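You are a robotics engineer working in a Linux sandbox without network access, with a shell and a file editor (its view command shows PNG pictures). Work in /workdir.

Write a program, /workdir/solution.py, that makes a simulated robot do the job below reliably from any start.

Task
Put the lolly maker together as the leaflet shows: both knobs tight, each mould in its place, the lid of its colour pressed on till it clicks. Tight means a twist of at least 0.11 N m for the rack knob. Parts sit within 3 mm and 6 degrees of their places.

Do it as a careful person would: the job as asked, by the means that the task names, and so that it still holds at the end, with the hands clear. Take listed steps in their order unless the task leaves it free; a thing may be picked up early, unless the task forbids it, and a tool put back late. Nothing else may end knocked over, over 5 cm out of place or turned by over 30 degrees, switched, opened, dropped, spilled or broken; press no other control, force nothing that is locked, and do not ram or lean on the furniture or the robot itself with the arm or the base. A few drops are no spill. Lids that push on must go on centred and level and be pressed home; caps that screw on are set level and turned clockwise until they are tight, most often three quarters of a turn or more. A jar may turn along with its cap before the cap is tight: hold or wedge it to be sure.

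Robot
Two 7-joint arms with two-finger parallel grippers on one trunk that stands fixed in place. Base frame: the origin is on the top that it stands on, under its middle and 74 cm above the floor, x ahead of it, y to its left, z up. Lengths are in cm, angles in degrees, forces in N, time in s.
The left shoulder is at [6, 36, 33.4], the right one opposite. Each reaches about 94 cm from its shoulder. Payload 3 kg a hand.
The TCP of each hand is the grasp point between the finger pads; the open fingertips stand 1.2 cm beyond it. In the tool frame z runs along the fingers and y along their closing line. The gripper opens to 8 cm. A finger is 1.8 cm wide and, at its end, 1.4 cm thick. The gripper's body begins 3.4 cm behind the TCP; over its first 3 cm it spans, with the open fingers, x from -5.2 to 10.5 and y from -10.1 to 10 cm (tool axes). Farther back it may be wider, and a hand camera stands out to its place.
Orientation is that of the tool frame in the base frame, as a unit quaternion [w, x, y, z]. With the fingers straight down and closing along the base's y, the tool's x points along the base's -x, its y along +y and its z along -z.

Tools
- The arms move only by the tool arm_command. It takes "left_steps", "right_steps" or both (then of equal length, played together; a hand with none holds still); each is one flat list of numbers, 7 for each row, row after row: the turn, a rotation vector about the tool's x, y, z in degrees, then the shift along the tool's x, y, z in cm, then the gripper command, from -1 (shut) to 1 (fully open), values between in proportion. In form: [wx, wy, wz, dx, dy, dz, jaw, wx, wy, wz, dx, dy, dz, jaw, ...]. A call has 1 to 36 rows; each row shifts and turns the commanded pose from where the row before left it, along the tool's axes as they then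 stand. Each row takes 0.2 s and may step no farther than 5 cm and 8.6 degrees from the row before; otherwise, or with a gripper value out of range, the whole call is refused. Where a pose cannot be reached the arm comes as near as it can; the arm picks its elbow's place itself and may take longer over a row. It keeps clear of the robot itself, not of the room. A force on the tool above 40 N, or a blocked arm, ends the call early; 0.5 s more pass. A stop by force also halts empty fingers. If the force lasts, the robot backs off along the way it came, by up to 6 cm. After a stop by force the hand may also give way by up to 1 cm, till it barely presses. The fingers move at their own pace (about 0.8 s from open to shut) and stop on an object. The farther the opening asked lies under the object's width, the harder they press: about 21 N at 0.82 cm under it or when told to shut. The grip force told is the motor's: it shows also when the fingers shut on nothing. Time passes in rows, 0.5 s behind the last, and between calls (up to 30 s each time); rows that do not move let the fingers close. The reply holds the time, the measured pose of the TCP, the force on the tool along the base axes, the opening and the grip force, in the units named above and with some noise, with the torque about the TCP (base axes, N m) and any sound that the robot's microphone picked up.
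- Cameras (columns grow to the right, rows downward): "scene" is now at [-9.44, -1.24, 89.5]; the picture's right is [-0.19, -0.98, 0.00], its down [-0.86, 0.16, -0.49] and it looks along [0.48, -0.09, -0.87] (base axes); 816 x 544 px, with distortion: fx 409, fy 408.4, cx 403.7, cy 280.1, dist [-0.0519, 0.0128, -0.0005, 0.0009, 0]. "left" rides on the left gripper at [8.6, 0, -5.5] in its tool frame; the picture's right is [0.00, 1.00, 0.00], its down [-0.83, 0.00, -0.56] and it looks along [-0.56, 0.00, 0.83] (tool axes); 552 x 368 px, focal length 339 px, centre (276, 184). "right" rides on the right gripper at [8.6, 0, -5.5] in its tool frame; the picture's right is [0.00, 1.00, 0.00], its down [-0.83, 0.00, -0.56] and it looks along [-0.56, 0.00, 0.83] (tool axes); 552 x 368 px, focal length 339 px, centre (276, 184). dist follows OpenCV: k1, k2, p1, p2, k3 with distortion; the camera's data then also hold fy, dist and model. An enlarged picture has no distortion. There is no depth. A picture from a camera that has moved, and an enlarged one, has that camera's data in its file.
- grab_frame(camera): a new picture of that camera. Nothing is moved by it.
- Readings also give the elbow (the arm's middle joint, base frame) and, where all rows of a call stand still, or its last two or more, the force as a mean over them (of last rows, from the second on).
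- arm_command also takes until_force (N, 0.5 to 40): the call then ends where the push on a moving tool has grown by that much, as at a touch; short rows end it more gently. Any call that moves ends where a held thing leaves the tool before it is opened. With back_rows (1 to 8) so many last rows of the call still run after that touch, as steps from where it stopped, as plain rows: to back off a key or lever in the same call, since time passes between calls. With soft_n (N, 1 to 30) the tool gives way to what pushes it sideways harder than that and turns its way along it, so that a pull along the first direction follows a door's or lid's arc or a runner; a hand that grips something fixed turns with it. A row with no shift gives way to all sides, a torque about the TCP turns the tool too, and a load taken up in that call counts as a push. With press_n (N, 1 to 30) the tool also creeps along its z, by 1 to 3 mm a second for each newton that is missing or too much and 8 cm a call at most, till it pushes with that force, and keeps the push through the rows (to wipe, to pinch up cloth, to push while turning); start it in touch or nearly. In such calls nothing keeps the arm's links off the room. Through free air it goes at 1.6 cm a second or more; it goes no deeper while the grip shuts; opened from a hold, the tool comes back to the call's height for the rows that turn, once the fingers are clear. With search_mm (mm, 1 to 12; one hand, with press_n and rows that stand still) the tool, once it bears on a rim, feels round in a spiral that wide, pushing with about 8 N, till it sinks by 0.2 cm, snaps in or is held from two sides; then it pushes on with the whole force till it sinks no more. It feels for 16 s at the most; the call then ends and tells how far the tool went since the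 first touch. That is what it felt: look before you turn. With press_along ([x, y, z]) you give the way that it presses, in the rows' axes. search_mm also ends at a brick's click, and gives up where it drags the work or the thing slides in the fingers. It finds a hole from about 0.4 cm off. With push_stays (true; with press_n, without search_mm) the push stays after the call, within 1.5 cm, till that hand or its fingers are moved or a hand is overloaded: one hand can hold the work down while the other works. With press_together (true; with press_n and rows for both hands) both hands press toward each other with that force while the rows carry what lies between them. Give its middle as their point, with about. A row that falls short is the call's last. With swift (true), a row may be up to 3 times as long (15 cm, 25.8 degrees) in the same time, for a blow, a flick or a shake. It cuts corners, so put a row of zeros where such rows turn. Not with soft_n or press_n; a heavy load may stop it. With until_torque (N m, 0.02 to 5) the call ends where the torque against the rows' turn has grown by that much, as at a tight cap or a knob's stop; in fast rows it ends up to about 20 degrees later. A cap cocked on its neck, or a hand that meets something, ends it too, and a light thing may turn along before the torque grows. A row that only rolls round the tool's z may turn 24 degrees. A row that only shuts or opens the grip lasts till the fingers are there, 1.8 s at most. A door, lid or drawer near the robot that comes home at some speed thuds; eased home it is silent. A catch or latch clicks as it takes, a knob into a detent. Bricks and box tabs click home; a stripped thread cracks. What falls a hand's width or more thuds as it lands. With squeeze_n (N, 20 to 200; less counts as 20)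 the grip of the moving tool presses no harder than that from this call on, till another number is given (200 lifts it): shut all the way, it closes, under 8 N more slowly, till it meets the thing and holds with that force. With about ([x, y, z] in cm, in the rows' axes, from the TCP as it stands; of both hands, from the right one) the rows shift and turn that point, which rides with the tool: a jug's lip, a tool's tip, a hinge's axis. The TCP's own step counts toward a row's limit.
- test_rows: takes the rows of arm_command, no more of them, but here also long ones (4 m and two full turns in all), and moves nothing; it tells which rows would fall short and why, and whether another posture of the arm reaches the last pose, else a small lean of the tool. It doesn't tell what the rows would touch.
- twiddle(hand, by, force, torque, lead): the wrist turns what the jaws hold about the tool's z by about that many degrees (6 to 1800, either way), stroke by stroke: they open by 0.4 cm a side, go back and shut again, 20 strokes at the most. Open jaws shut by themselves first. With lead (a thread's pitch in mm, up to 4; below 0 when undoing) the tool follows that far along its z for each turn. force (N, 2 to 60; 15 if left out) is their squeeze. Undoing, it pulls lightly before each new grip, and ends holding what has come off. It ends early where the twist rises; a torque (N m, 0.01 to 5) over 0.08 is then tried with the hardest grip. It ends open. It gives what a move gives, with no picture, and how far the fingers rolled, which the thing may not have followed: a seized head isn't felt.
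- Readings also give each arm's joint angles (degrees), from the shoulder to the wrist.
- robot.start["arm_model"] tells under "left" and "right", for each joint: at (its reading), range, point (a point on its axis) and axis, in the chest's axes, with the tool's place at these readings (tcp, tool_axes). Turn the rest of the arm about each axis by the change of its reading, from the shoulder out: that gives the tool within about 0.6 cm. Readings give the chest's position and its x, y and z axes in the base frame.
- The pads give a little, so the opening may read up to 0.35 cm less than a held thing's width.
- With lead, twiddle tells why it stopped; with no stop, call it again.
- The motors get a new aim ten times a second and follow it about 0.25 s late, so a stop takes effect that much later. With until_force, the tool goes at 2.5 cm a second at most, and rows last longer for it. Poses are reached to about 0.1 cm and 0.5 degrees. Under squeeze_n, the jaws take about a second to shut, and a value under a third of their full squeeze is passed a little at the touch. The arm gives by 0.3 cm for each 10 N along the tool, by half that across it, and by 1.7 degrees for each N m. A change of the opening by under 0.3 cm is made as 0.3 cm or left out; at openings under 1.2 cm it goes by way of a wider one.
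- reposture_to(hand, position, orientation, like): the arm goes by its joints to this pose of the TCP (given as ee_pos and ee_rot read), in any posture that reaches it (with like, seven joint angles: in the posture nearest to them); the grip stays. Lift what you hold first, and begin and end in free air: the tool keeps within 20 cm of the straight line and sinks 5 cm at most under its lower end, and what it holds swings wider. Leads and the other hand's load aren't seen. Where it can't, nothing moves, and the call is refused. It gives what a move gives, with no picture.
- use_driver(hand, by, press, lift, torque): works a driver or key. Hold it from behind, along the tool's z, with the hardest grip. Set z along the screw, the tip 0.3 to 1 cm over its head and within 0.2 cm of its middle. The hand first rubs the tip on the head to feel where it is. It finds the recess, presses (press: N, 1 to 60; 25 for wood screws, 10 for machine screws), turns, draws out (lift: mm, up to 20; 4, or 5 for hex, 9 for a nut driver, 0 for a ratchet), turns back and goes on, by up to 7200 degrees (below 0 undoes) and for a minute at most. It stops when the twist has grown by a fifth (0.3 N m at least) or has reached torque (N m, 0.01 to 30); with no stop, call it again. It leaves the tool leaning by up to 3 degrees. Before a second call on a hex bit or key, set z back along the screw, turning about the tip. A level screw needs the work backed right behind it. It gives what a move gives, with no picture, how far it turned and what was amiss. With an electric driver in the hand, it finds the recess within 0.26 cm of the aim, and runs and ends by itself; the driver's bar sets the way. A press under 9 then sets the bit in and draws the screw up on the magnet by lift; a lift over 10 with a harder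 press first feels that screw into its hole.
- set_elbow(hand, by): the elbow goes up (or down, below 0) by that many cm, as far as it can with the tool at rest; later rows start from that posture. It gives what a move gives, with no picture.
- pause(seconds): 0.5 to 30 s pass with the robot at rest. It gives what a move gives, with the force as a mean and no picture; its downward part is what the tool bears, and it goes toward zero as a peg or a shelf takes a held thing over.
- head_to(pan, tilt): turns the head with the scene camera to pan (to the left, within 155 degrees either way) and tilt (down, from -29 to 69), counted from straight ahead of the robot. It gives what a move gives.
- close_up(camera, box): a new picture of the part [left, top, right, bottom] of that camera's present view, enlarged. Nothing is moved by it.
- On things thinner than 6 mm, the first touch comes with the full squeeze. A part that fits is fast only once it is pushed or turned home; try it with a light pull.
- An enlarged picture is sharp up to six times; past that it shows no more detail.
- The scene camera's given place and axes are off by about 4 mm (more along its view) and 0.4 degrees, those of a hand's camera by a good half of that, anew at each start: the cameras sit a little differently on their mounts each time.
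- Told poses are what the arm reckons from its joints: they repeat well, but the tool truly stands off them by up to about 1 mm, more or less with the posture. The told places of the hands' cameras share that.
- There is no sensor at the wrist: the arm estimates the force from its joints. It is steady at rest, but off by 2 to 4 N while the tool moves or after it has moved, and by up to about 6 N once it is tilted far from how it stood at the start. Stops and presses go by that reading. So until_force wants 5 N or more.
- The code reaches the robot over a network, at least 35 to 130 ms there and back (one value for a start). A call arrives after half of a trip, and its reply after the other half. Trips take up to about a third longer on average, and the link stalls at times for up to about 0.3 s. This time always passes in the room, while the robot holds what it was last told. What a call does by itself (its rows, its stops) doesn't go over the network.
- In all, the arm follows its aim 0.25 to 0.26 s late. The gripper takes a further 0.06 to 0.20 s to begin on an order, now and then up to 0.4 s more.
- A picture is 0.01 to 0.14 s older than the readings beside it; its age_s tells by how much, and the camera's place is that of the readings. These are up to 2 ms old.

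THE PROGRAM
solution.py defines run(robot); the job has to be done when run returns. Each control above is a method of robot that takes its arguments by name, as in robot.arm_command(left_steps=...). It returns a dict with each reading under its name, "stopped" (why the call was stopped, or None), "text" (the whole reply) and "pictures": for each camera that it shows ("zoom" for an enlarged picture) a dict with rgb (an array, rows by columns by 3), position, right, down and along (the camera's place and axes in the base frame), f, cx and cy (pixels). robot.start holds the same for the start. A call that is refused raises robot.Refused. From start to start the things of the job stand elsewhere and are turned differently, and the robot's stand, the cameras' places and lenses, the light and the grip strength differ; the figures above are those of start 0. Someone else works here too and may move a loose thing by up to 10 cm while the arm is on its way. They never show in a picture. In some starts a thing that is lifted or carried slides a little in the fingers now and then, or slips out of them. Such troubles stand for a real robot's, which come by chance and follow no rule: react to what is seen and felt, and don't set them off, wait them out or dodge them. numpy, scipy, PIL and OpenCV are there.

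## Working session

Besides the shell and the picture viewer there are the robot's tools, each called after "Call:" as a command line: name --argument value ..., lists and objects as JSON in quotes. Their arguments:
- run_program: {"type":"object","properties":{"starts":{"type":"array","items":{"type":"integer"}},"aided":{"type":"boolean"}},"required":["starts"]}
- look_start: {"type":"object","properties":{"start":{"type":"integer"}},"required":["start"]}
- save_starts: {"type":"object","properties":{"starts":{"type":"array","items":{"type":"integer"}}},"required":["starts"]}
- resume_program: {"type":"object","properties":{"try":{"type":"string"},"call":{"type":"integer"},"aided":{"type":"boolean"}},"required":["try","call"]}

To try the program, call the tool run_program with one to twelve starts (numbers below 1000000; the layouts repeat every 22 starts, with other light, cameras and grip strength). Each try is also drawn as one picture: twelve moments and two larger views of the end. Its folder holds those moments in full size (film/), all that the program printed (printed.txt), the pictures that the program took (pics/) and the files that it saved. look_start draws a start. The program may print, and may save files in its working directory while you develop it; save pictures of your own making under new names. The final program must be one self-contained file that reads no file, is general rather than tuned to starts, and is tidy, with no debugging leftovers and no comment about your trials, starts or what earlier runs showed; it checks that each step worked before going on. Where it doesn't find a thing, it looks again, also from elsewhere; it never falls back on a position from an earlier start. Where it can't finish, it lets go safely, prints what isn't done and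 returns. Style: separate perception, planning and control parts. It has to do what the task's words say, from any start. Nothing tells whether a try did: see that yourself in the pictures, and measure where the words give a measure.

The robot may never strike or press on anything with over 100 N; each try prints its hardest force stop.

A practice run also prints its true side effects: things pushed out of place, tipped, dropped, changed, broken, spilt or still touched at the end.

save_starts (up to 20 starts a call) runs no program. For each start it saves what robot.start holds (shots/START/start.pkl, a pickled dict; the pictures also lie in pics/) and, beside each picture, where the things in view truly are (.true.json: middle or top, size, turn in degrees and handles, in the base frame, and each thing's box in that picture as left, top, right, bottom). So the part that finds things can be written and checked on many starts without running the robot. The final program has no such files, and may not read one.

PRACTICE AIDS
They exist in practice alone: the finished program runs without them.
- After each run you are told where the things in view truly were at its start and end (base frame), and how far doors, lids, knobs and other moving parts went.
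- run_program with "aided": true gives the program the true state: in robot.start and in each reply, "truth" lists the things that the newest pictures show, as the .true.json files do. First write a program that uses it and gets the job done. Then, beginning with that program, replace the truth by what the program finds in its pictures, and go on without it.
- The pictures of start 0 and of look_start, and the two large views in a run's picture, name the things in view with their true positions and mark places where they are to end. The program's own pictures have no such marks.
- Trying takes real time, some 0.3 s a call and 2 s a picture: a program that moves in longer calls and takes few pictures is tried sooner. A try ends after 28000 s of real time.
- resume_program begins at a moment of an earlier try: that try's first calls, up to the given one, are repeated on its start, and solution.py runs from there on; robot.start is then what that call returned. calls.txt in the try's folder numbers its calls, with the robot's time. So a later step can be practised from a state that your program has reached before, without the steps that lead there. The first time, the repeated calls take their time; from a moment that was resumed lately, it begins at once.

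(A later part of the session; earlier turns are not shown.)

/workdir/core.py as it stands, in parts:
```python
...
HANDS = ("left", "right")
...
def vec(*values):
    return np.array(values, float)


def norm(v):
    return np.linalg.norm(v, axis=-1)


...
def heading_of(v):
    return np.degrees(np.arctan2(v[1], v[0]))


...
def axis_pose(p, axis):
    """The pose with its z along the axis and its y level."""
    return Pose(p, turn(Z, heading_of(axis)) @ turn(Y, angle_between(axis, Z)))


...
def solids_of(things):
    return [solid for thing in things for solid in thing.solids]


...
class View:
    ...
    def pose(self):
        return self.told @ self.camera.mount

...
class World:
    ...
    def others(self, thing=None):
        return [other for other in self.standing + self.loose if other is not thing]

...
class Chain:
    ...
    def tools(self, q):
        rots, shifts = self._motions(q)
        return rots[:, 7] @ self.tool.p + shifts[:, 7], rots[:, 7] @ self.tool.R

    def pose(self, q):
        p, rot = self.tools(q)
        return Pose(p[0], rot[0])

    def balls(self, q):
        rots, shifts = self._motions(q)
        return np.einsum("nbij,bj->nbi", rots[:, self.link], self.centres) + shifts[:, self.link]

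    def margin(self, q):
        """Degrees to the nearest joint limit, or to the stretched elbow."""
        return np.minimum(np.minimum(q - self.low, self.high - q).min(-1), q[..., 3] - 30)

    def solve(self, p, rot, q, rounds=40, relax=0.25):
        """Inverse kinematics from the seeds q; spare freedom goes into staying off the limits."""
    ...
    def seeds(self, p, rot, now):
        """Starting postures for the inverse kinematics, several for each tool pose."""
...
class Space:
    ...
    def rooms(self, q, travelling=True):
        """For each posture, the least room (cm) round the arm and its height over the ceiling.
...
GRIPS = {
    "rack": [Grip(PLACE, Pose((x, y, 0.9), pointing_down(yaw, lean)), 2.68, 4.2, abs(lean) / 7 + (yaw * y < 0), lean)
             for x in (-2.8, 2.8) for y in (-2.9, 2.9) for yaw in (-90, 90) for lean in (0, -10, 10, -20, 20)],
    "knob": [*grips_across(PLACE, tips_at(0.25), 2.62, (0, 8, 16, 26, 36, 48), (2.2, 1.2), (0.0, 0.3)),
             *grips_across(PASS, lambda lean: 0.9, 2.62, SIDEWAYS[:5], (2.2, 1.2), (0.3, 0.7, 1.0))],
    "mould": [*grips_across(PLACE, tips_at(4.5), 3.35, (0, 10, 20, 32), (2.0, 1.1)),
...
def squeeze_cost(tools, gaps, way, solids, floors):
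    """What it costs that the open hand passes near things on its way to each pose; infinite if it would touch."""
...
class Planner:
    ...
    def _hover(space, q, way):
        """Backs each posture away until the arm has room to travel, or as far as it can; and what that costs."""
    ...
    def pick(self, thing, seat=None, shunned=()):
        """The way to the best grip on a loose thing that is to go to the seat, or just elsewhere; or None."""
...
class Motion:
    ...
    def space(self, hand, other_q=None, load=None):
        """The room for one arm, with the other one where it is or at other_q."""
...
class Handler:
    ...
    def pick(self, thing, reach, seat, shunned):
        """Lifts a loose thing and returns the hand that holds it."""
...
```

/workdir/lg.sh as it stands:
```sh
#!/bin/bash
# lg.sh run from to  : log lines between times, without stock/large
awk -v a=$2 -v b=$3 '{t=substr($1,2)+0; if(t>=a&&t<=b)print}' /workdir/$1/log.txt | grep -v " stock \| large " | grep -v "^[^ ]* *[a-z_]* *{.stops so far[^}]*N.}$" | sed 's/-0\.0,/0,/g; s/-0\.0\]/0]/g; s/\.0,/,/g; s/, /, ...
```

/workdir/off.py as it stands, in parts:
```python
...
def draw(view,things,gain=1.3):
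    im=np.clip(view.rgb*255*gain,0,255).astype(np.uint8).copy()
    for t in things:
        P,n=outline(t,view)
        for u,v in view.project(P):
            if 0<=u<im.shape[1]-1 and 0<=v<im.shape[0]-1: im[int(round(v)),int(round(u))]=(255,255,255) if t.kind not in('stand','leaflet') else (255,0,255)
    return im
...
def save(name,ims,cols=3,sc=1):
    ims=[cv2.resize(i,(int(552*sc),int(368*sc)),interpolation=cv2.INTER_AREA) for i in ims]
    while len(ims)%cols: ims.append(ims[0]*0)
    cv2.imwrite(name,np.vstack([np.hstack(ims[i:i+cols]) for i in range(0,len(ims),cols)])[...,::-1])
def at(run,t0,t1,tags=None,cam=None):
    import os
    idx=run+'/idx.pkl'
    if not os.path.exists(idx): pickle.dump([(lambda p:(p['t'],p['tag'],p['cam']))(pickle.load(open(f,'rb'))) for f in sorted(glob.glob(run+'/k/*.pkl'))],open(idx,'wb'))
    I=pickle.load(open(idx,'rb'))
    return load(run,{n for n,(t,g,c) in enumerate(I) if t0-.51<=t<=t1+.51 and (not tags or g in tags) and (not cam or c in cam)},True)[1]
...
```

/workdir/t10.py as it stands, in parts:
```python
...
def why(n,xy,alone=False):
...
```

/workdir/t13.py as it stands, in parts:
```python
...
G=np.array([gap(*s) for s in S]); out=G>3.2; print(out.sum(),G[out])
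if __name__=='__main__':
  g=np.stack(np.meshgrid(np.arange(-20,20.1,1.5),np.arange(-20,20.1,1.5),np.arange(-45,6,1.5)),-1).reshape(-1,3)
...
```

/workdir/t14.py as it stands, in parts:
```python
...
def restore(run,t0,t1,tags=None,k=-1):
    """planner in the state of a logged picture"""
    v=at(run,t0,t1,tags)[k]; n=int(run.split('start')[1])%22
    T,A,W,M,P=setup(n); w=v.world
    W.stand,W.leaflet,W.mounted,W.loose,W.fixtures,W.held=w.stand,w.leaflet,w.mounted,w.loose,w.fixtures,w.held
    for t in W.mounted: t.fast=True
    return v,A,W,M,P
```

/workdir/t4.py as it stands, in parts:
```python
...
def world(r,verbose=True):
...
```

Call:
run_program --starts '[121,101,102,103,104,105,106]'

```text
start 121: the program ran to its end; ended at 1046 s after 446 calls; force stops 0; side effects: none; picture: runs/029_start121/film.png
truly, at the start (base frame, cm): lolly stand middle [43.8, 8.2, 3.0], turned 23.0 degrees; mould rack middle [22.3, -17.3, 2.2], turned 45.0 degrees; red lolly mould middle [29.0, -27.9, 4.1], turned -64.0 degrees; yellow lolly mould middle [24.5, -0.8, 3.3], turned 132.0 degrees; green lolly mould middle [18.5, -38.7, 1.5], turned 146.0 degrees; green lolly mould middle [44.3, -15.1, 3.3], turned -140.0 degrees; red lolly mould middle [28.4, -35.8, 4.1], turned -61.0 degrees; yellow lolly mould middle [55.1, -6.4, 3.3], turned -157.0 degrees; rack knob middle [81.3, 10.7, 0.8], turned -131.0 degrees; rack knob middle [69.0, -0.7, 0.8], turned 23.0 degrees; red lolly lid middle [71.4, 22.6, 5.5], turned 45.0 degrees; yellow lolly lid middle [70.3, 13.6, 3.1], turned 114.0 degrees; green lolly lid middle [71.4, 33.2, 5.5], turned 45.0 degrees; green lolly lid middle [78.8, 21.8, 3.1], turned 126.0 degrees; red lolly lid middle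 [66.1, 27.9, 5.5], turned 45.0 degrees; yellow lolly lid middle [76.7, 27.9, 5.5], turned 45.0 degrees
truly, at the end (base frame, cm): lolly stand middle [46.9, 8.9, 3.0], turned 22.0 degrees; mould rack middle [46.8, 8.9, 4.4], turned 22.0 degrees; red lolly mould middle [40.6, 9.5, 4.1], turned -40.0 degrees; yellow lolly mould middle [24.5, -0.8, 3.3], turned 132.0 degrees; green lolly mould middle [18.5, -38.7, 1.5], turned 146.0 degrees; green lolly mould middle [50.9, 13.6, 4.1], turned -142.0 degrees; red lolly mould middle [28.4, -35.8, 4.1], turned -61.0 degrees; yellow lolly mould middle [45.7, 11.6, 4.1], turned -133.0 degrees; rack knob middle [56.9, 12.9, 5.5], turned 150.0 degrees; rack knob middle [36.8, 4.9, 5.5], turned -161.0 degrees; red lolly lid middle [71.4, 22.6, 5.5], turned 45.0 degrees; yellow lolly lid middle [70.3, 13.6, 3.1], turned 114.0 degrees; green lolly lid middle [71.4, 33.2, 5.5], turned 45.0 degrees; green lolly lid middle [78.8, 21.8, 3.1], turned 126.0 degrees; red lolly lid middle [66.1, 27.9, 5.5], turned 45.0 degrees; yellow lolly lid middle [76.7, 27.9, 5.5], turned 45.0 degrees
Trouble with the right knob: the stand is not where it was.
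Trouble with the green mould at the front left: there is no grip on any mould for it.
Trouble with the green mould at the front left: there is no grip on any mould for it.
Trouble with the green mould at the front left: there is no grip on any mould for it.
Trouble with the green mould at the front left: there is no grip on any mould for it.
Trouble with the green mould at the front left: there is no grip on any mould for it.
Trouble with the green mould at the front left: there is no grip on any mould for it.
Trouble with the green mould at the front left: there is no grip on any mould for it.
Trouble with the green mould at the front left: there is no grip on any mould for it.
Trouble with the green mould at the front left: there is no grip on any mould for it.
Not done: the green mould at the front left, the red mould at the front middle, the yellow mould at the front right, the red lid at the back left, the yellow lid at the back middle, the green lid at the back right, the green lid at the front left, the red lid at the front middle, the yellow lid at the front right.

start 101: the program ran to its end; ended at 1423 s after 687 calls; force stops 0; side effects: none; picture: runs/029_start101/film.png
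truly, at the start (base frame, cm): lolly stand middle [48.8, 1.4, 3.0], turned 59.0 degrees; mould rack middle [21.4, -15.6, 2.2], turned 48.0 degrees; red lolly mould middle [26.9, -25.3, 4.1], turned 44.0 degrees; yellow lolly mould middle [40.6, -15.6, 4.1], turned -130.0 degrees; green lolly mould middle [52.7, -16.8, 3.3], turned -69.0 degrees; green lolly mould middle [44.7, -24.1, 1.5], turned 63.0 degrees; red lolly mould middle [37.1, -35.3, 3.3], turned 121.0 degrees; yellow lolly mould middle [32.5, -17.4, 4.1], turned 48.0 degrees; rack knob middle [76.5, 36.7, 1.6], turned -95.0 degrees; rack knob middle [64.8, -5.5, 0.8], turned 22.0 degrees; red lolly lid middle [74.7, 18.8, 2.5], turned 39.0 degrees; yellow lolly lid middle [80.0, 18.4, 3.1], turned 158.0 degrees; green lolly lid middle [72.7, 29.8, 3.1], turned -147.0 degrees; green lolly lid middle [63.4, 15.3, 5.4], turned 160.0 degrees; red lolly lid middle [66.1, 28.9, 5.5], turned 41.0 degrees; yellow lolly lid middle [78.1, 26.4, 5.5], turned 78.0 degrees
truly, at the end (base frame, cm): lolly stand middle [49.1, 2.1, 3.0], turned 58.0 degrees; mould rack middle [49.0, 2.1, 4.4], turned 58.0 degrees; red lolly mould middle [43.6, -1.1, 4.1], turned 33.0 degrees; yellow lolly mould middle [46.6, 3.7, 4.1], turned -60.0 degrees; green lolly mould middle [49.7, 8.4, 4.1], turned -30.0 degrees; green lolly mould middle [48.5, -4.2, 4.1], turned 87.0 degrees; red lolly mould middle [51.6, 0.6, 4.1], turned 175.0 degrees; yellow lolly mould middle [54.5, 5.4, 4.1], turned 98.0 degrees; rack knob middle [54.8, 11.2, 5.5], turned 153.0 degrees; rack knob middle [43.3, -7.1, 5.5], turned 34.0 degrees; red lolly lid middle [74.7, 18.8, 2.5], turned 39.0 degrees; yellow lolly lid middle [80.0, 18.4, 3.1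], turned 158.0 degrees; green lolly lid middle [72.7, 29.8, 3.1], turned -147.0 degrees; green lolly lid middle [49.7, 8.4, 6.7], turned 149.0 degrees; red lolly lid middle [43.6, -1.1, 6.7], turned -24.0 degrees; yellow lolly lid middle [46.6, 3.7, 6.7], turned 31.0 degrees
Trouble with the yellow lid at the back middle: the yellow lid does not click.
Trouble with the green lid at the front left: there is no grip on any lid for it.
Trouble with the green lid at the front left: there is no grip on any lid for it.
Trouble with the green lid at the front left: there is no grip on any lid for it.
Trouble with the green lid at the front left: there is no grip on any lid for it.
Trouble with the green lid at the front left: there is no grip on any lid for it.
Trouble with the green lid at the front left: there is no grip on any lid for it.
Trouble with the green lid at the front left: there is no grip on any lid for it.
Trouble with the green lid at the front left: there is no grip on any lid for it.
Trouble with the green lid at the front left: there is no grip on any lid for it.
Not done: the green lid at the front left, the red lid at the front middle, the yellow lid at the front right.

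start 102: the program ran to its end; ended at 1573 s after 839 calls; force stops 0; side effects: none; picture: runs/029_start102/film.png
truly, at the start (base frame, cm): lolly stand middle [46.5, 5.7, 3.0], turned 33.0 degrees; mould rack middle [22.4, -15.5, 2.2], turned 45.0 degrees; red lolly mould middle [26.6, -28.2, 4.1], turned -48.0 degrees; yellow lolly mould middle [49.7, -10.4, 3.3], turned -156.0 degrees; green lolly mould middle [19.5, -38.8, 1.5], turned 133.0 degrees; green lolly mould middle [42.0, -29.8, 1.5], turned 41.0 degrees; red lolly mould middle [38.6, -32.7, 1.5], turned 71.0 degrees; yellow lolly mould middle [41.7, -17.4, 4.1], turned -104.0 degrees; rack knob middle [66.0, 12.7, 1.6], turned 77.0 degrees; rack knob middle [80.6, 24.2, 1.6], turned 85.0 degrees; red lolly lid middle [74.0, 21.9, 5.4], turned 51.0 degrees; yellow lolly lid middle [78.9, 41.3, 1.8], turned -14.0 degrees; green lolly lid middle [71.4, 33.2, 5.5], turned 45.0 degrees; green lolly lid middle [63.2, 49.9, 2.3], turned 38.0 degrees; red lolly lid middle [66.1, 27.9, 5.5], turned 45.0 degrees; yellow lolly lid middle [76.7, 27.9, 5.5], turned 45.0 degrees
truly, at the end (base frame, cm): lolly stand middle [46.6, 5.9, 3.0], turned 32.0 degrees; mould rack middle [46.6, 5.9, 4.4], turned 32.0 degrees; red lolly mould middle [40.3, 5.3, 4.1], turned -91.0 degrees; yellow lolly mould middle [45.1, 8.3, 4.1], turned -129.0 degrees; green lolly mould middle [43.3, 0.5, 4.1], turned -155.0 degrees; green lolly mould middle [49.9, 11.3, 4.1], turned 40.0 degrees; red lolly mould middle [48.2, 3.5, 4.1], turned -55.0 degrees; yellow lolly mould middle [52.9, 6.5, 4.1], turned 148.0 degrees; rack knob middle [37.4, 0.2, 5.5], turned 81.0 degrees; rack knob middle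 [55.7, 11.6, 5.5], turned 29.0 degrees; red lolly lid middle [48.2, 3.5, 6.7], turned 0.0 degrees; yellow lolly lid middle [52.9, 6.5, 6.7], turned 21.0 degrees; green lolly lid middle [49.9, 11.3, 6.7], turned 15.0 degrees; green lolly lid middle [43.3, 0.5, 6.7], turned 53.0 degrees; red lolly lid middle [40.3, 5.3, 6.7], turned -7.0 degrees; yellow lolly lid middle [45.1, 8.3, 6.7], turned 4.0 degrees
Trouble with the red mould at the back left: the red mould slipped out of the left hand.
Trouble with the yellow mould at the front right: the yellow mould sits too high.
The lolly maker is put together.

start 103: the program ran to its end; ended at 1370 s after 708 calls; force stops 0; side effects: none; picture: runs/029_start103/film.png
truly, at the start (base frame, cm): lolly stand middle [46.3, 8.3, 3.0], turned 51.0 degrees; mould rack middle [18.7, -13.8, 2.2], turned 45.0 degrees; red lolly mould middle [26.3, -20.1, 4.1], turned -77.0 degrees; yellow lolly mould middle [46.5, -13.4, 3.3], turned 64.0 degrees; green lolly mould middle [11.9, -5.9, 3.3], turned -161.0 degrees; green lolly mould middle [35.9, -14.9, 4.1], turned -62.0 degrees; red lolly mould middle [33.1, -29.0, 3.3], turned 133.0 degrees; yellow lolly mould middle [39.0, -20.6, 4.1], turned 9.0 degrees; rack knob middle [60.0, 39.7, 0.8], turned 36.0 degrees; rack knob middle [71.9, 15.5, 1.6], turned 13.0 degrees; red lolly lid middle [68.8, 25.9, 5.5], turned 46.0 degrees; yellow lolly lid middle [54.6, 32.2, 2.3], turned 81.0 degrees; green lolly lid middle [68.7, 36.5, 5.5], turned 46.0 degrees; green lolly lid middle [80.0, 38.2, 2.3], turned 32.0 degrees; red lolly lid middle [63.5, 31.1, 5.5], turned 46.0 degrees; yellow lolly lid middle [74.1, 31.3, 5.5], turned 46.0 degrees
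truly, at the end (base frame, cm): lolly stand middle [46.9, 9.2, 3.0], turned 52.0 degrees; mould rack middle [46.8, 9.2, 4.4], turned 52.0 degrees; red lolly mould middle [41.2, 6.5, 4.1], turned -58.0 degrees; yellow lolly mould middle [44.6, 11.0, 4.1], turned 102.0 degrees; green lolly mould middle [45.8, 3.0, 4.1], turned -116.0 degrees; green lolly mould middle [48.0, 15.4, 4.1], turned -50.0 degrees; red lolly mould middle [49.3, 7.5, 4.1], turned -174.0 degrees; yellow lolly mould middle [52.5, 12.0, 4.1], turned 134.0 degrees; rack knob middle [53.4, 17.8, 5.6], turned -5.0 degrees; rack knob middle [40.3, 0.7, 5.6], turned -29.0 degrees; red lolly lid middle [41.2, 6.5, 6.7], turned -16.0 degrees; yellow lolly lid middle [52.5, 12.0, 6.7], turned -26.0 degrees; green lolly lid middle [48.0, 15.4, 6.7], turned 8.0 degrees; green lolly lid middle [45.8, 3.0, 6.7], turned -170.0 degrees; red lolly lid middle [49.3, 7.5, 6.7], turned 5.0 degrees; yellow lolly lid middle [44.6, 11.0, 6.7], turned 6.0 degrees
The lolly maker is put together.

start 104: the program ran to its end; ended at 1396 s after 718 calls; force stops 0; side effects: none; picture: runs/029_start104/film.png
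truly, at the start (base frame, cm): lolly stand middle [44.0, 7.6, 3.0], turned 51.0 degrees; mould rack middle [20.3, -15.4, 2.2], turned 35.0 degrees; red lolly mould middle [24.8, -23.9, 4.1], turned 35.0 degrees; yellow lolly mould middle [60.7, -4.9, 3.3], turned -135.0 degrees; green lolly mould middle [39.9, -31.1, 3.3], turned 133.0 degrees; green lolly mould middle [51.2, -7.2, 3.3], turned -82.0 degrees; red lolly mould middle [19.9, -33.5, 4.1], turned 105.0 degrees; yellow lolly mould middle [49.8, -17.0, 3.3], turned -115.0 degrees; rack knob middle [84.9, 15.3, 0.8], turned -172.0 degrees; rack knob middle [54.2, 28.1, 0.8], turned 111.0 degrees; red lolly lid middle [71.4, 22.6, 5.5], turned 45.0 degrees; yellow lolly lid middle [61.6, 37.1, 2.3], turned 143.0 degrees; green lolly lid middle [71.4, 33.2, 5.5], turned 45.0 degrees; green lolly lid middle [82.8, 9.9, 2.3], turned -11.0 degrees; red lolly lid middle [66.1, 27.9, 5.5], turned 45.0 degrees; yellow lolly lid middle [76.7, 27.9, 5.5], turned 45.0 degrees
truly, at the end (base frame, cm): lolly stand middle [43.7, 7.9, 3.0], turned 51.0 degrees; mould rack middle [43.7, 8.0, 4.4], turned 51.0 degrees; red lolly mould middle [37.9, 5.4, 4.1], turned -44.0 degrees; yellow lolly mould middle [41.5, 9.7, 4.1], turned -99.0 degrees; green lolly mould middle [42.5, 1.8, 4.1], turned 53.0 degrees; green lolly mould middle [45.1, 14.1, 4.1], turned -77.0 degrees; red lolly mould middle [46.0, 6.0, 4.1], turned 99.0 degrees; yellow lolly mould middle [49.6, 10.5, 4.1], turned -60.0 degrees; rack knob middle [50.5, 16.3, 5.5], turned 49.0 degrees; rack knob middle [36.9, -0.5, 5.5], turned 20.0 degrees; red lolly lid middle [37.9, 5.4, 6.7], turned -86.0 degrees; yellow lolly lid middle [49.6, 10.5, 6.7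], turned -130.0 degrees; green lolly lid middle [45.1, 14.1, 6.7], turned 16.0 degrees; green lolly lid middle [42.5, 1.8, 6.7], turned -102.0 degrees; red lolly lid middle [46.0, 6.0, 6.7], turned 4.0 degrees; yellow lolly lid middle [41.5, 9.7, 6.7], turned -17.0 degrees
The lolly maker is put together.

start 105: the program ran to its end; ended at 1539 s after 785 calls; force stops 1, the hardest at 40 N; side effects: none; picture: runs/029_start105/film.png
truly, at the start (base frame, cm): lolly stand middle [42.0, 2.4, 3.0], turned 46.0 degrees; mould rack middle [19.5, -19.0, 2.2], turned 55.0 degrees; red lolly mould middle [26.7, -25.4, 4.1], turned 55.0 degrees; yellow lolly mould middle [45.7, -23.0, 1.5], turned -113.0 degrees; green lolly mould middle [34.3, -27.6, 4.1], turned 133.0 degrees; green lolly mould middle [52.6, -6.7, 3.3], turned -58.0 degrees; red lolly mould middle [52.8, -20.4, 3.3], turned 4.0 degrees; yellow lolly mould middle [44.5, -14.6, 1.5], turned -33.0 degrees; rack knob middle [63.0, -8.8, 0.8], turned -161.0 degrees; rack knob middle [58.9, 23.5, 1.6], turned -10.0 degrees; red lolly lid middle [71.3, 20.9, 5.5], turned 48.0 degrees; yellow lolly lid middle [86.2, 13.1, 2.3], turned 2.0 degrees; green lolly lid middle [70.7, 31.5, 5.5], turned 48.0 degrees; green lolly lid middle [76.1, 16.3, 3.1], turned 41.0 degrees; red lolly lid middle [65.7, 25.9, 5.5], turned 48.0 degrees; yellow lolly lid middle [76.3, 26.5, 5.5], turned 48.0 degrees
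truly, at the end (base frame, cm): lolly stand middle [42.0, 2.6, 3.0], turned 45.0 degrees; mould rack middle [42.0, 2.7, 4.4], turned 45.0 degrees; red lolly mould middle [44.1, 0.6, 4.1], turned 80.0 degrees; yellow lolly mould middle [48.1, 4.6, 4.1], turned -59.0 degrees; green lolly mould middle [40.1, -3.3, 4.1], turned 127.0 degrees; green lolly mould middle [44.0, 8.6, 4.1], turned -38.0 degrees; red lolly mould middle [35.9, 0.7, 4.1], turned 56.0 degrees; yellow lolly mould middle [39.9, 4.8, 4.1], turned -106.0 degrees; rack knob middle [34.4, -5.0, 5.5], turned -89.0 degrees; rack knob middle [49.7, 10.3, 5.5], turned -80.0 degrees; red lolly lid middle [44.1, 0.6, 6.7], turned -99.0 degrees; yellow lolly lid middle [48.1, 4.6, 6.7], turned -132.0 degrees; green lolly lid middle [44.0, 8.6, 6.7], turned 11.0 degrees; green lolly lid middle [40.1, -3.3, 6.7], turned -39.0 degrees; red lolly lid middle [35.9, 0.7, 6.7], turned -92.0 degrees; yellow lolly lid middle [39.9, 4.8, 6.7], turned -7.0 degrees
Trouble with the yellow mould at the front right: the stand is not where it was.
The lolly maker is put together.

start 106: the program ran to its end; ended at 1439 s after 733 calls; force stops 0; side effects: none; picture: runs/029_start106/film.png
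truly, at the start (base frame, cm): lolly stand middle [41.6, 6.1, 3.0], turned 44.0 degrees; mould rack middle [20.2, -15.0, 2.2], turned 47.0 degrees; red lolly mould middle [26.4, -22.4, 4.1], turned 47.0 degrees; yellow lolly mould middle [37.5, -20.0, 4.1], turned -176.0 degrees; green lolly mould middle [30.6, -39.1, 1.5], turned 49.0 degrees; green lolly mould middle [33.6, -24.1, 4.1], turned 47.0 degrees; red lolly mould middle [48.8, -20.6, 3.3], turned 34.0 degrees; yellow lolly mould middle [47.9, -10.9, 3.3], turned 154.0 degrees; rack knob middle [87.5, 17.2, 0.8], turned -108.0 degrees; rack knob middle [82.1, 13.8, 1.1], turned -109.0 degrees; red lolly lid middle [72.5, 16.6, 3.1], turned 66.0 degrees; yellow lolly lid middle [51.4, 27.0, 1.8], turned 126.0 degrees; green lolly lid middle [71.4, 33.2, 5.5], turned 45.0 degrees; green lolly lid middle [57.1, 31.2, 1.8], turned 163.0 degrees; red lolly lid middle [66.1, 27.9, 5.5], turned 45.0 degrees; yellow lolly lid middle [76.7, 27.9, 5.5], turned 45.0 degrees
truly, at the end (base frame, cm): lolly stand middle [41.5, 6.3, 3.0], turned 43.0 degrees; mould rack middle [41.5, 6.3, 4.4], turned 43.0 degrees; red lolly mould middle [43.5, 4.2, 4.1], turned 81.0 degrees; yellow lolly mould middle [47.5, 8.0, 4.1], turned -126.0 degrees; green lolly mould middle [39.4, 0.4, 4.1], turned -72.0 degrees; green lolly mould middle [43.7, 12.2, 4.1], turned 68.0 degrees; red lolly mould middle [35.4, 4.6, 4.1], turned 109.0 degrees; yellow lolly mould middle [39.6, 8.4, 4.1], turned 173.0 degrees; rack knob middle [33.5, -1.1, 5.5], turned 78.0 degrees; rack knob middle [49.4, 13.6, 5.5], turned 70.0 degrees; red lolly lid middle [43.5, 4.2, 6.7], turned 11.0 degrees; yellow lolly lid middle [47.5, 8.0, 6.7],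 turned -45.0 degrees; green lolly lid middle [43.7, 12.2, 6.7], turned -12.0 degrees; green lolly lid middle [39.4, 0.4, 6.7], turned -136.0 degrees; red lolly lid middle [35.4, 4.6, 6.7], turned -69.0 degrees; yellow lolly lid middle [39.6, 8.4, 6.7], turned -50.0 degrees
The lolly maker is put together.
```

```bash
cd /workdir; cat t14.py; cat t10.py; ./lg.sh runs/029_start121 900 1000 200 | head -30; grep " stock " runs/029_start121/log.txt | tail -14 | cut -c1-120
```

```text
from t10 import *
def restore(run,t0,t1,tags=None,k=-1):
    """planner in the state of a logged picture"""
    v=at(run,t0,t1,tags)[k]; n=int(run.split('start')[1])%22
    T,A,W,M,P=setup(n); w=v.world
    W.stand,W.leaflet,W.mounted,W.loose,W.fixtures,W.held=w.stand,w.leaflet,w.mounted,w.loose,w.fixtures,w.held
    for t in W.mounted: t.fast=True
    return v,A,W,M,P
from off import *
import core,mock,sys
TB=Table(load('runs/021_start0',[0])[1][0])
def setup(n):
    T=mock.layout(n); S=mock.Sim(n,T); A=Arms(S); W=World(); W.table=TB; W.leaflet,W.stand=T[:2]; W.fixtures=T[2:5]; W.loose=T[6:]; W.ceiling=CLUTTER_TOP; W.backdrop=TB.beyond(W.leaflet.pose.R[:,1])
    M=Motion(A,W); P=Planner(M)
    for h in HANDS: A.reply[h+'_joint angles']=M.PARKED
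    return T,A,W,M,P
def why(n,xy,alone=False):
    T,A,W,M,P=setup(n); t=min(W.loose,key=lambda t:norm(t.centre[:2]-xy))
    if alone: W.loose=[t]
    F=axis_pose(t.pose.p,t.pose.axis); G=[g for g in GRIPS[t.kind] if (F.R@g.tool.axis)[2]<-.62]; tools=[F@g.tool for g in G]; th=W.others()
    c=squeeze_cost(tools,[g.gap for g in G],Z,solids_of(x for x in th if x.kind!='tray'),solids_of(x for x in th if x.kind=='tray')); ok=np.flatnonzero(np.isfinite(c))
    print(n,t,t.centre,'tilt',round(t.pose.tilt),'head',round(heading_of(t.pose.axis)),len(G),'free',len(ok),sorted({(G[k].lean,G[k].width) for k in ok}))
    for h in HANDS if len(ok) else ():
        sp=M.space(h,M.PARKED); p,r=np.array([tools[k].p for k in ok]),np.array([tools[k].R for k in ok]); sd=sp.chain.seeds(p,r,M.PARKED); i=np.repeat(np.arange(len(ok)),sd.shape[1])
        q,s=sp.chain.solve(p[i],r[i],sd.reshape(-1,7)); q,i=q[s],i[s]
        if len(q):
            room,mar=sp.rooms(q,False)[0],sp.chain.margin(q); k=np.argmax(np.minimum(room*2,mar)); print('  ',h,'ik',len(q),'best',G[ok[i[k]]].lean,q[k].round(),'room',room[k].round(1),'margin',mar[k].round(1),'hover',P._hover(sp,q[k:k+1],Z)[1])
    r=P.pick(t); print('   pick',r and (r.hand,r.grip.use,r.grip.lean,r.grip.width,round(r.cost,1),r.way.round(1),r.q.round()))
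[903] advance left short [-0.04,-0.03,0.07] force [2.4,-0.5,0.8]
[903] held [0,-0.01,0.05] [0.05,-0.88,0.01] sup 0.99 0.51 1 gap 3.38
[903] stand [-0.02,0.03,0] -0.15 sup 0.84 0.27
[912] STOP row 18 (left hand): force 
[912] sunk [0,-0.04,0.04] force [3.1,-0.4,2.6]
[916] stand [-0.01,0,0] 0.13 sup 0.81 0.37
[916] seated red mould [0.03,0,0.14] tilt 0.33 sup 0.63 0.55
[916] STEP the yellow mould at the back middle
[916] pick yellow mould [55.06,-6.49,3.3] tilt 0.0 right place 0 3.35 5.35 cost 3.36 [26.7,20.51,4.32,122.57,-2.51,37,-9.72]
[931] confirm yellow mould [55.06,-6.49,3.3] shift 0.1 sup 1.0 1.0 share 0.87
[931] joint [55.08,-6.49,3.31] tilt 0.0 sup 0.94
[937] advance right short [-0.03,-0.02,-0.04] force [-1,0.1,-1.6]
[938] closed right gap 3.56 for 3.35 force [-1,0.1,-1.6]
[940] held [0,0.01,-0.05] [-0.46,-1.71,-0.01] sup 1.0 0.54 1 gap 3.56
[940] STEP the yellow mould at the back middle
[940] place right [45.82,11.62,6.45] tilt 1.77 4.75 cost 1.39 [21.99,26.25,30.73,108.94,-18.09,51.08,-4.57]
[944] held [0,0.01,0.07] [-0.33,-0.02,-0.01] sup 0.99 0.55 1 gap 3.56
[944] stand [-0.03,0.06,0.0] -0.05 sup 0.87 0.43
[950] advance right short [-0.04,0,-0.02] force [-0.3,0.8,0.2]
[950] held [0,0.01,0.09] [-0.08,-0.59,0.0] sup 0.84 0.56 1 gap 3.56
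[950] stand [-0.01,0.02,0] -0.08 sup 0.75 0.37
[959] sunk [0.06,0.01,-0.03] force [-1.3,0.4,0.1]
[963] stand [0.01,-0.02,0.0] 0.04 sup 0.79 0.46
[963] seated yellow mould [-0.01,-0.04,0.29] tilt 0.38 sup 0.92 0.54
[963] STEP the green mould at the back right
[963] pick green mould [44.39,-15.08,3.3] tilt 0.0 right place 0 3.35 5.35 cost 3.53 [4.68,3.01,23.51,149.53,-2.58,27.73,-17.82]
[971] confirm green mould [44.39,-15.08,3.3] shift 0.04 sup 1.0 1.0 share 0.5
[971] joint [44.35,-15.09,3.31] tilt 0.0 sup 0.9
[977] advance right short [-0.02,0.04,-0.01] force [-1.2,-0.7,-1.9]
[978] closed right gap 3.48 for 3.35 force [-1.1,-0.6,-1.9]
[1010]   stock red lid [71.49, 22.69, 5.45] tilt 0.0 head 138.59
[1010]   stock yellow lid [70.37, 13.63, 3.12] tilt 114.57 head 134.89
[1010]   stock holders [71.46, 22.62, 0.03] tilt 0.0 head 45.02
[1010]   stock tray [71.46, 22.62, 0.03] tilt 0.0 head 45.02
[1010]   stock tray [26.94, -21.95, 0.03] tilt 0.0 head 45.01
[1010]   stock red mould [28.4, -35.93, 4.1] tilt 0.0 head 1.21
[1010]   stock yellow lid [76.75, 27.91, 5.48] tilt 0.0 head 143.68
[1010]   stock yellow mould [24.54, -0.82, 3.3] tilt 0.0 head -7.92
[1010]   stock green mould [18.56, -38.8, 1.51] tilt 85.55 head -121.58
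[1010]   stock green lid [78.88, 21.77, 3.1] tilt 114.49 head 105.64
[1010]   stock green lid [71.46, 33.21, 5.44] tilt 0.0 head -121.21
[1010]   stock red lid [66.18, 27.99, 5.47] tilt 0.0 head 22.6
[1010]   stock red lid [71.49, 22.69, 5.45] tilt 0.0 head 138.59
[1010]   stock yellow lid [70.37, 13.63, 3.12] tilt 114.57 head 134.89
```

```bash
cd /workdir && grep -n "TROUBLE" runs/029_start101/log.txt | cut -c1-100; grep " stock " runs/029_start101/log.txt | tail -7 | cut -c1-120; cat > t18.py <<'E'
from off import *
ims=[]
for r,t in (('runs/029_start121',(1000,1046)),('runs/029_start101',(1385,1423))):
    V=at(r,*t,cam=('left','right')); print([(v.t,v.tag) for v in V])
    ims+=[draw(v,v.world.loose) for v in V[-2:]]
save('a.png',ims,2,1.1)
E
python t18.py
```

```text
307:[1142] TROUBLE the yellow lid does not click 
354:[1217] TROUBLE there is no grip on any lid for it 
366:[1238] TROUBLE there is no grip on any lid for it 
378:[1264] TROUBLE there is no grip on any lid for it 
390:[1290] TROUBLE there is no grip on any lid for it 
402:[1315] TROUBLE there is no grip on any lid for it 
414:[1342] TROUBLE there is no grip on any lid for it 
426:[1370] TROUBLE there is no grip on any lid for it 
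438:[1397] TROUBLE there is no grip on any lid for it 
450:[1422] TROUBLE there is no grip on any lid for it 
[1397]   stock green lid [72.8, 29.91, 2.96] tilt 115.59 head -135.73
[1422]   stock holders [71.05, 23.31, -0.0] tilt 0.0 head 41.32
[1422]   stock tray [71.05, 23.31, -0.0] tilt 0.0 head 41.32
[1422]   stock tray [26.21, -19.91, 0.0] tilt 0.0 head 47.82
[1422]   stock red lid [74.75, 18.93, 2.48] tilt 68.66 head -47.61
[1422]   stock yellow lid [80.02, 18.43, 2.97] tilt 114.52 head 136.98
[1422]   stock green lid [72.81, 29.92, 3.04] tilt 115.88 head -135.42
[(1002.9, 'seated')]
[(1388.2, 'survey'), (1392.8, 'survey'), (1413.4, 'survey'), (1418.0, 'survey')]
```

View /workdir/a.png

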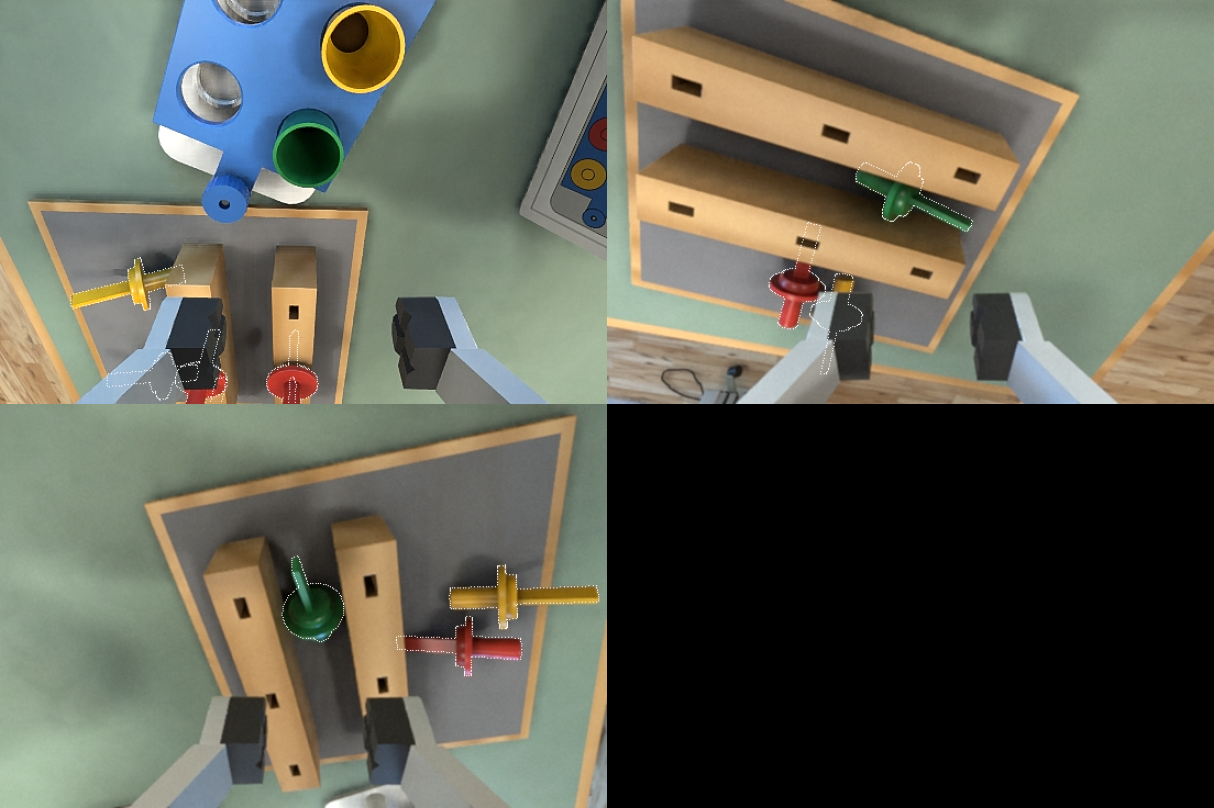

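```bash
cd /workdir && cat > t19.py <<'E'
from t14 import *
def why2(A,W,M,P,t):
    F=axis_pose(t.pose.p,t.pose.axis); G=[g for g in GRIPS[t.kind] if (F.R@g.tool.axis)[2]<-.62]; tools=[F@g.tool for g in G]; th=W.others()
    c=squeeze_cost(tools,[g.gap for g in G],Z,solids_of(x for x in th if x.kind!='tray')+W.backdrop,solids_of(x for x in th if x.kind=='tray')); ok=np.flatnonzero(np.isfinite(c))
    print(t,t.centre,'tilt',round(t.pose.tilt),'head',round(heading_of(t.pose.axis)),len(G),'free',len(ok),sorted({(G[k].lean,G[k].width) for k in ok}))
    for h in HANDS if len(ok) else ():
        sp=M.space(h,M.PARKED); p,r=np.array([tools[k].p for k in ok]),np.array([tools[k].R for k in ok]); sd=sp.chain.seeds(p,r,M.PARKED); i=np.repeat(np.arange(len(ok)),sd.shape[1])
        q,s=sp.chain.solve(p[i],r[i],sd.reshape(-1,7)); q,i=q[s],i[s]
        if len(q):
            room,mar=sp.rooms(q,False)[0],sp.chain.margin(q)
            for k in np.argsort(-np.minimum(room*2,mar))[:4]: print('  ',h,'ik',len(q),'best',G[ok[i[k]]].use,G[ok[i[k]]].lean,q[k].round(),'room',room[k].round(1),'margin',mar[k].round(1),'hover',P._hover(sp,q[k:k+1],Z)[1])
    t0=time.time(); r=P.pick(t); print('   pick',r and (r.hand,r.grip.use,r.grip.lean,r.grip.width,round(r.cost,1),r.way.round(1),r.q.round()),time.time()-t0)
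if __name__=='__main__':
  for run,t0,t1,kind in (('runs/029_start121',1005,1046,'green mould'),('runs/029_start101',1385,1423,'green lid')):
    v,A,W,M,P=restore(run,t0,t1)
    for t in W.loose:
        if str(t)==kind: why2(A,W,M,P,t)
why(11,(18.5,-38.7)); why(13,(72.7,29.8))
E
python t19.py; cat runs/029_start121/log.txt | grep -m3 "calibrated\|leaflet \[" | cut -c1-200
```

```text
green mould [ 18.56 -38.8    1.51] tilt 86 head -122 494 free 60 [(-100, 2.8), (-85, 2.8), (-85, 3.1), (-72, 3.1), (-58, 3.1), (-58, 3.35), (-45, 3.1), (-45, 3.35), (0.0, 6.6), (58, 3.1), (58, 3.35), (72, 3.1), (85, 2.8), (85, 3.1), (100, 2.8)]
   left ik 171 best move 0.0 [  57.   66.   34.   70.  -36.   51. -116.] room -5.0 margin 32.7 hover [inf]
   left ik 171 best pass -100 [ 71.  57.  10.  83.   5.  31. -50.] room -5.0 margin 42.3 hover [inf]
   left ik 171 best pass 100 [  40.   74.   52.   79.  -58.   44. -199.] room -5.0 margin 9.7 hover [inf]
   left ik 171 best pass -100 [ 71.  57.  10.  83.   5.  31. -50.] room -5.0 margin 42.3 hover [inf]
   right ik 75 best move 0.0 [  -6.   13.  -15.  171. -153.    3.  -16.] room 0.2 margin 3.1 hover [inf]
   right ik 75 best pass 100 [  47.   23.   -9.  170.  127.   -2. -147.] room -1.5 margin 4.4 hover [inf]
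   right ik 75 best pass 100 [  47.   23.   -9.  170.  127.   -2. -147.] room -1.5 margin 4.4 hover [inf]
   right ik 75 best pass -100 [ 44.  24.  -9. 168. 135.  -3.  22.] room -1.5 margin 6.4 hover [inf]
   pick None 1.4042394161224365
green lid [72.8  29.91  2.96] tilt 116 head -136 1304 free 0 []
   pick None 4.425723314285278
11 green mould [ 18.5 -38.7   1.5] tilt 86 head -175 494 free 33 [(-72, 3.1), (-58, 3.1), (-58, 3.35), (-45, 3.1), (-45, 3.35), (0.0, 6.6), (58, 3.1), (58, 3.35), (72, 3.1), (85, 3.1)]
   left ik 144 best -72 [ 70.  66.  22.  64. -42.  57. -71.] room -8.6 margin 32.6 hover [inf]
   right ik 12 best 0.0 [ 15.  21. -45. 171.  63.  54. -11.] room -0.2 margin 2.8 hover [inf]
   pick None
13 green lid [72.7 29.9  3.1] tilt 115 head 20 1240 free 3 [(0.0, 1.0)]
   left ik 18 best 0.0 [-10.  57.  12.  73.  12.  70. -54.] room 7.2 margin 41.8 hover [0.18]
   pick ('left', 'move', 0.0, 1.0, np.float64(24.4), array([0., 0., 1.]), array([-11.,  47.,  13.,  75.,  13.,  78., -52.]))
[6]   large leaflet [15.12, 27.89, 0.0] -135.0 0.41999998688697815 -> [14.12, 27.77, 0.0] -135.87 0.6 0.82
[6]   large leaflet [30.12, 16.89, 0.0] 45.0 0.3700000047683716 -> [29.38, 16.38, 0.0] 44.19 0.77 0.96
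[18]   large leaflet [30.12, 15.89, 0.0] 45.0 0.4399999976158142 -> [29.77, 15.71, 0.01] 44.25 0.75 0.93
```

View /workdir/runs/029_start121/film.png

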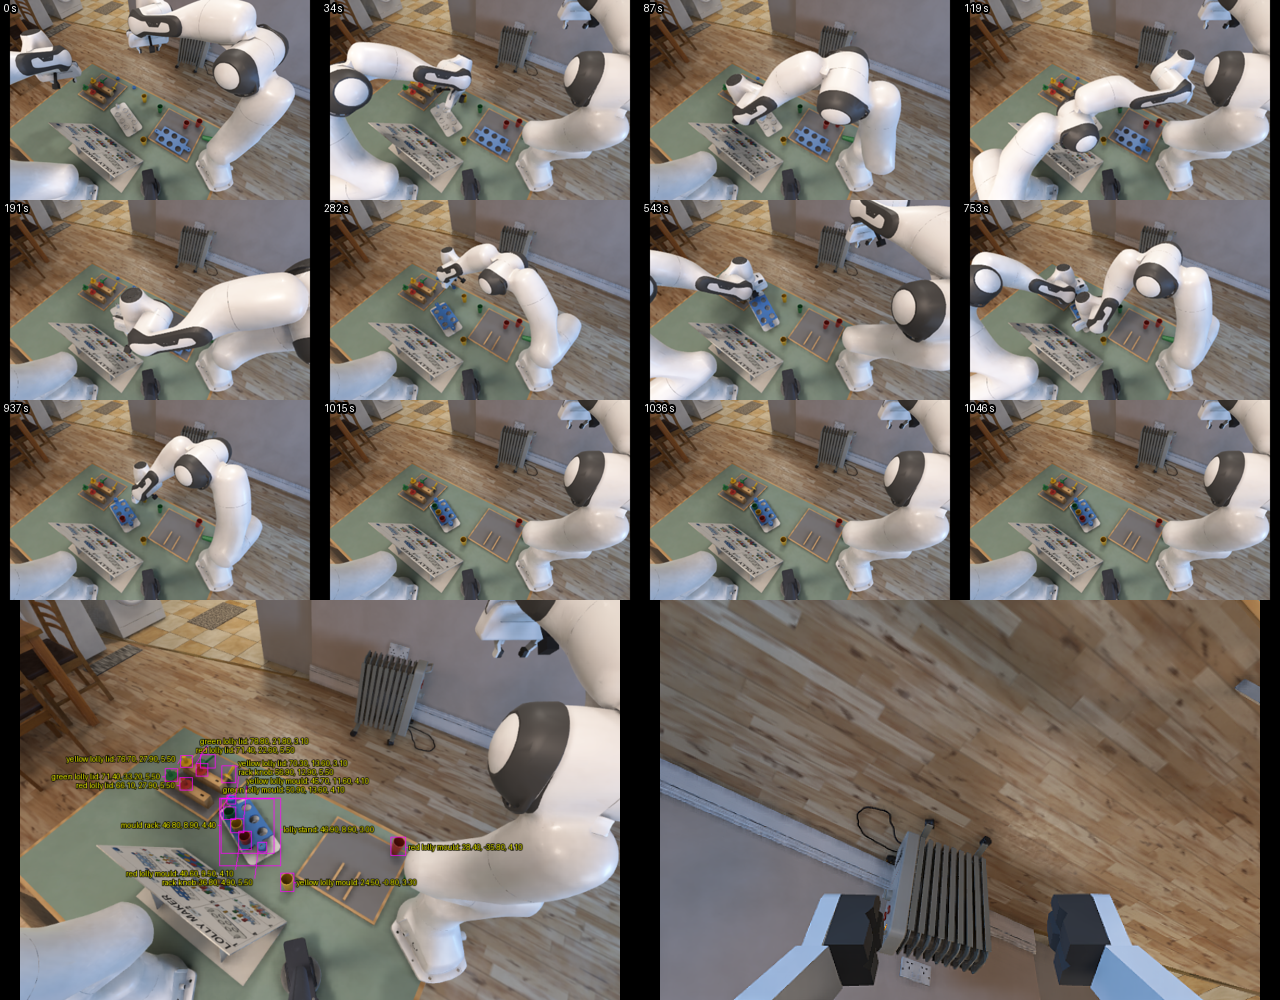

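```bash
cd /workdir; cat > t20.py <<'E'
from t19 import *
v,A,W,M,P=restore('runs/029_start121',1005,1046)
t=[t for t in W.loose if str(t)=='green mould'][0]
F=axis_pose(t.pose.p,t.pose.axis); G=[g for g in GRIPS[t.kind] if (F.R@g.tool.axis)[2]<-.62]; tools=[F@g.tool for g in G]; th=W.others()
c=squeeze_cost(tools,[g.gap for g in G],Z,solids_of(x for x in th if x.kind!='tray')+W.backdrop,solids_of(x for x in th if x.kind=='tray')); ok=np.flatnonzero(np.isfinite(c))
h='left'; ch=A.chains[h]; oc=A.chains['right']
p,r=np.array([tools[k].p for k in ok]),np.array([tools[k].R for k in ok]); sd=ch.seeds(p,r,M.PARKED); i=np.repeat(np.arange(len(ok)),sd.shape[1])
q,s=ch.solve(p[i],r[i],sd.reshape(-1,7)); q,i=q[s],i[s]
for park in (M.PARKED,vec(-70,-15,0,105,0,88,-20),vec(-30,-35,0,70,0,88,-20),vec(-100,-15,0,105,0,88,-20),vec(-70,-35,0,85,0,88,-20)):
    sp=M.space(h,park); room=sp.rooms(q,False)[0]; k=np.argmax(room)
    b=ch.balls(q[k])[0]; d=norm(b[:,None]-sp.other[0][None])-sp.spans; d[ch.link<2]=99; a,o=np.unravel_index(d.argmin(),d.shape)
    print(park,oc.pose(park).p,'room',room[k].round(1),G[ok[i[k]]].use,G[ok[i[k]]].lean,q[k].round(),'my link',ch.link[a],b[a].round(),'other link',oc.link[o],sp.other[0][o].round(),d.min().round(1),'hover',P._hover(sp,q[k:k+1],Z)[1], (room>1).sum())
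E
python t20.py
```

```text
11 green mould [ 18.5 -38.7   1.5] tilt 86 head -175 494 free 33 [(-72, 3.1), (-58, 3.1), (-58, 3.35), (-45, 3.1), (-45, 3.35), (0.0, 6.6), (58, 3.1), (58, 3.35), (72, 3.1), (85, 3.1)]
   left ik 144 best -72 [ 70.  66.  22.  64. -42.  57. -71.] room -8.6 margin 32.6 hover [inf]
   right ik 12 best 0.0 [ 15.  21. -45. 171.  63.  54. -11.] room -0.2 margin 2.8 hover [inf]
   pick None
13 green lid [72.7 29.9  3.1] tilt 115 head 20 1240 free 3 [(0.0, 1.0)]
   left ik 18 best 0.0 [-10.  57.  12.  73.  12.  70. -54.] room 7.2 margin 41.8 hover [0.18]
   pick ('left', 'move', 0.0, 1.0, np.float64(24.4), array([0., 0., 1.]), array([-11.,  47.,  13.,  75.,  13.,  78., -52.]))
[-30. -15.   0. 105.   0.  88. -20.] [ 47.32 -59.86  53.94] room -5.0 move 0.0 [  57.   66.   34.   70.  -36.   51. -116.] my link 5 [ 13. -28.  23.] other link 0 [  6. -36.  21.] -5.0 hover [inf] 0
[-70. -15.   0. 105.   0.  88. -20.] [ 22.32 -80.83  53.94] room -5.0 move 0.0 [  57.   66.   34.   70.  -36.   51. -116.] my link 5 [ 13. -28.  23.] other link 0 [  6. -36.  21.] -5.0 hover [inf] 0
[-30. -35.   0.  70.   0.  88. -20.] [ 28.57 -49.03  96.33] room -5.0 move 0.0 [  57.   66.   34.   70.  -36.   51. -116.] my link 5 [ 13. -28.  23.] other link 0 [  6. -36.  21.] -5.0 hover [inf] 0
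[-100.  -15.    0.  105.    0.   88.  -20.] [ -2.28 -82.98  53.94] room -5.0 move 0.0 [  57.   66.   34.   70.  -36.   51. -116.] my link 5 [ 13. -28.  23.] other link 0 [  6. -36.  21.] -5.0 hover [inf] 0
[-70. -35.   0.  85.   0.  88. -20.] [ 17.34 -67.14  85.54] room -5.0 move 0.0 [  57.   66.   34.   70.  -36.   51. -116.] my link 5 [ 13. -28.  23.] other link 0 [  6. -36.  21.] -5.0 hover [inf] 0
```

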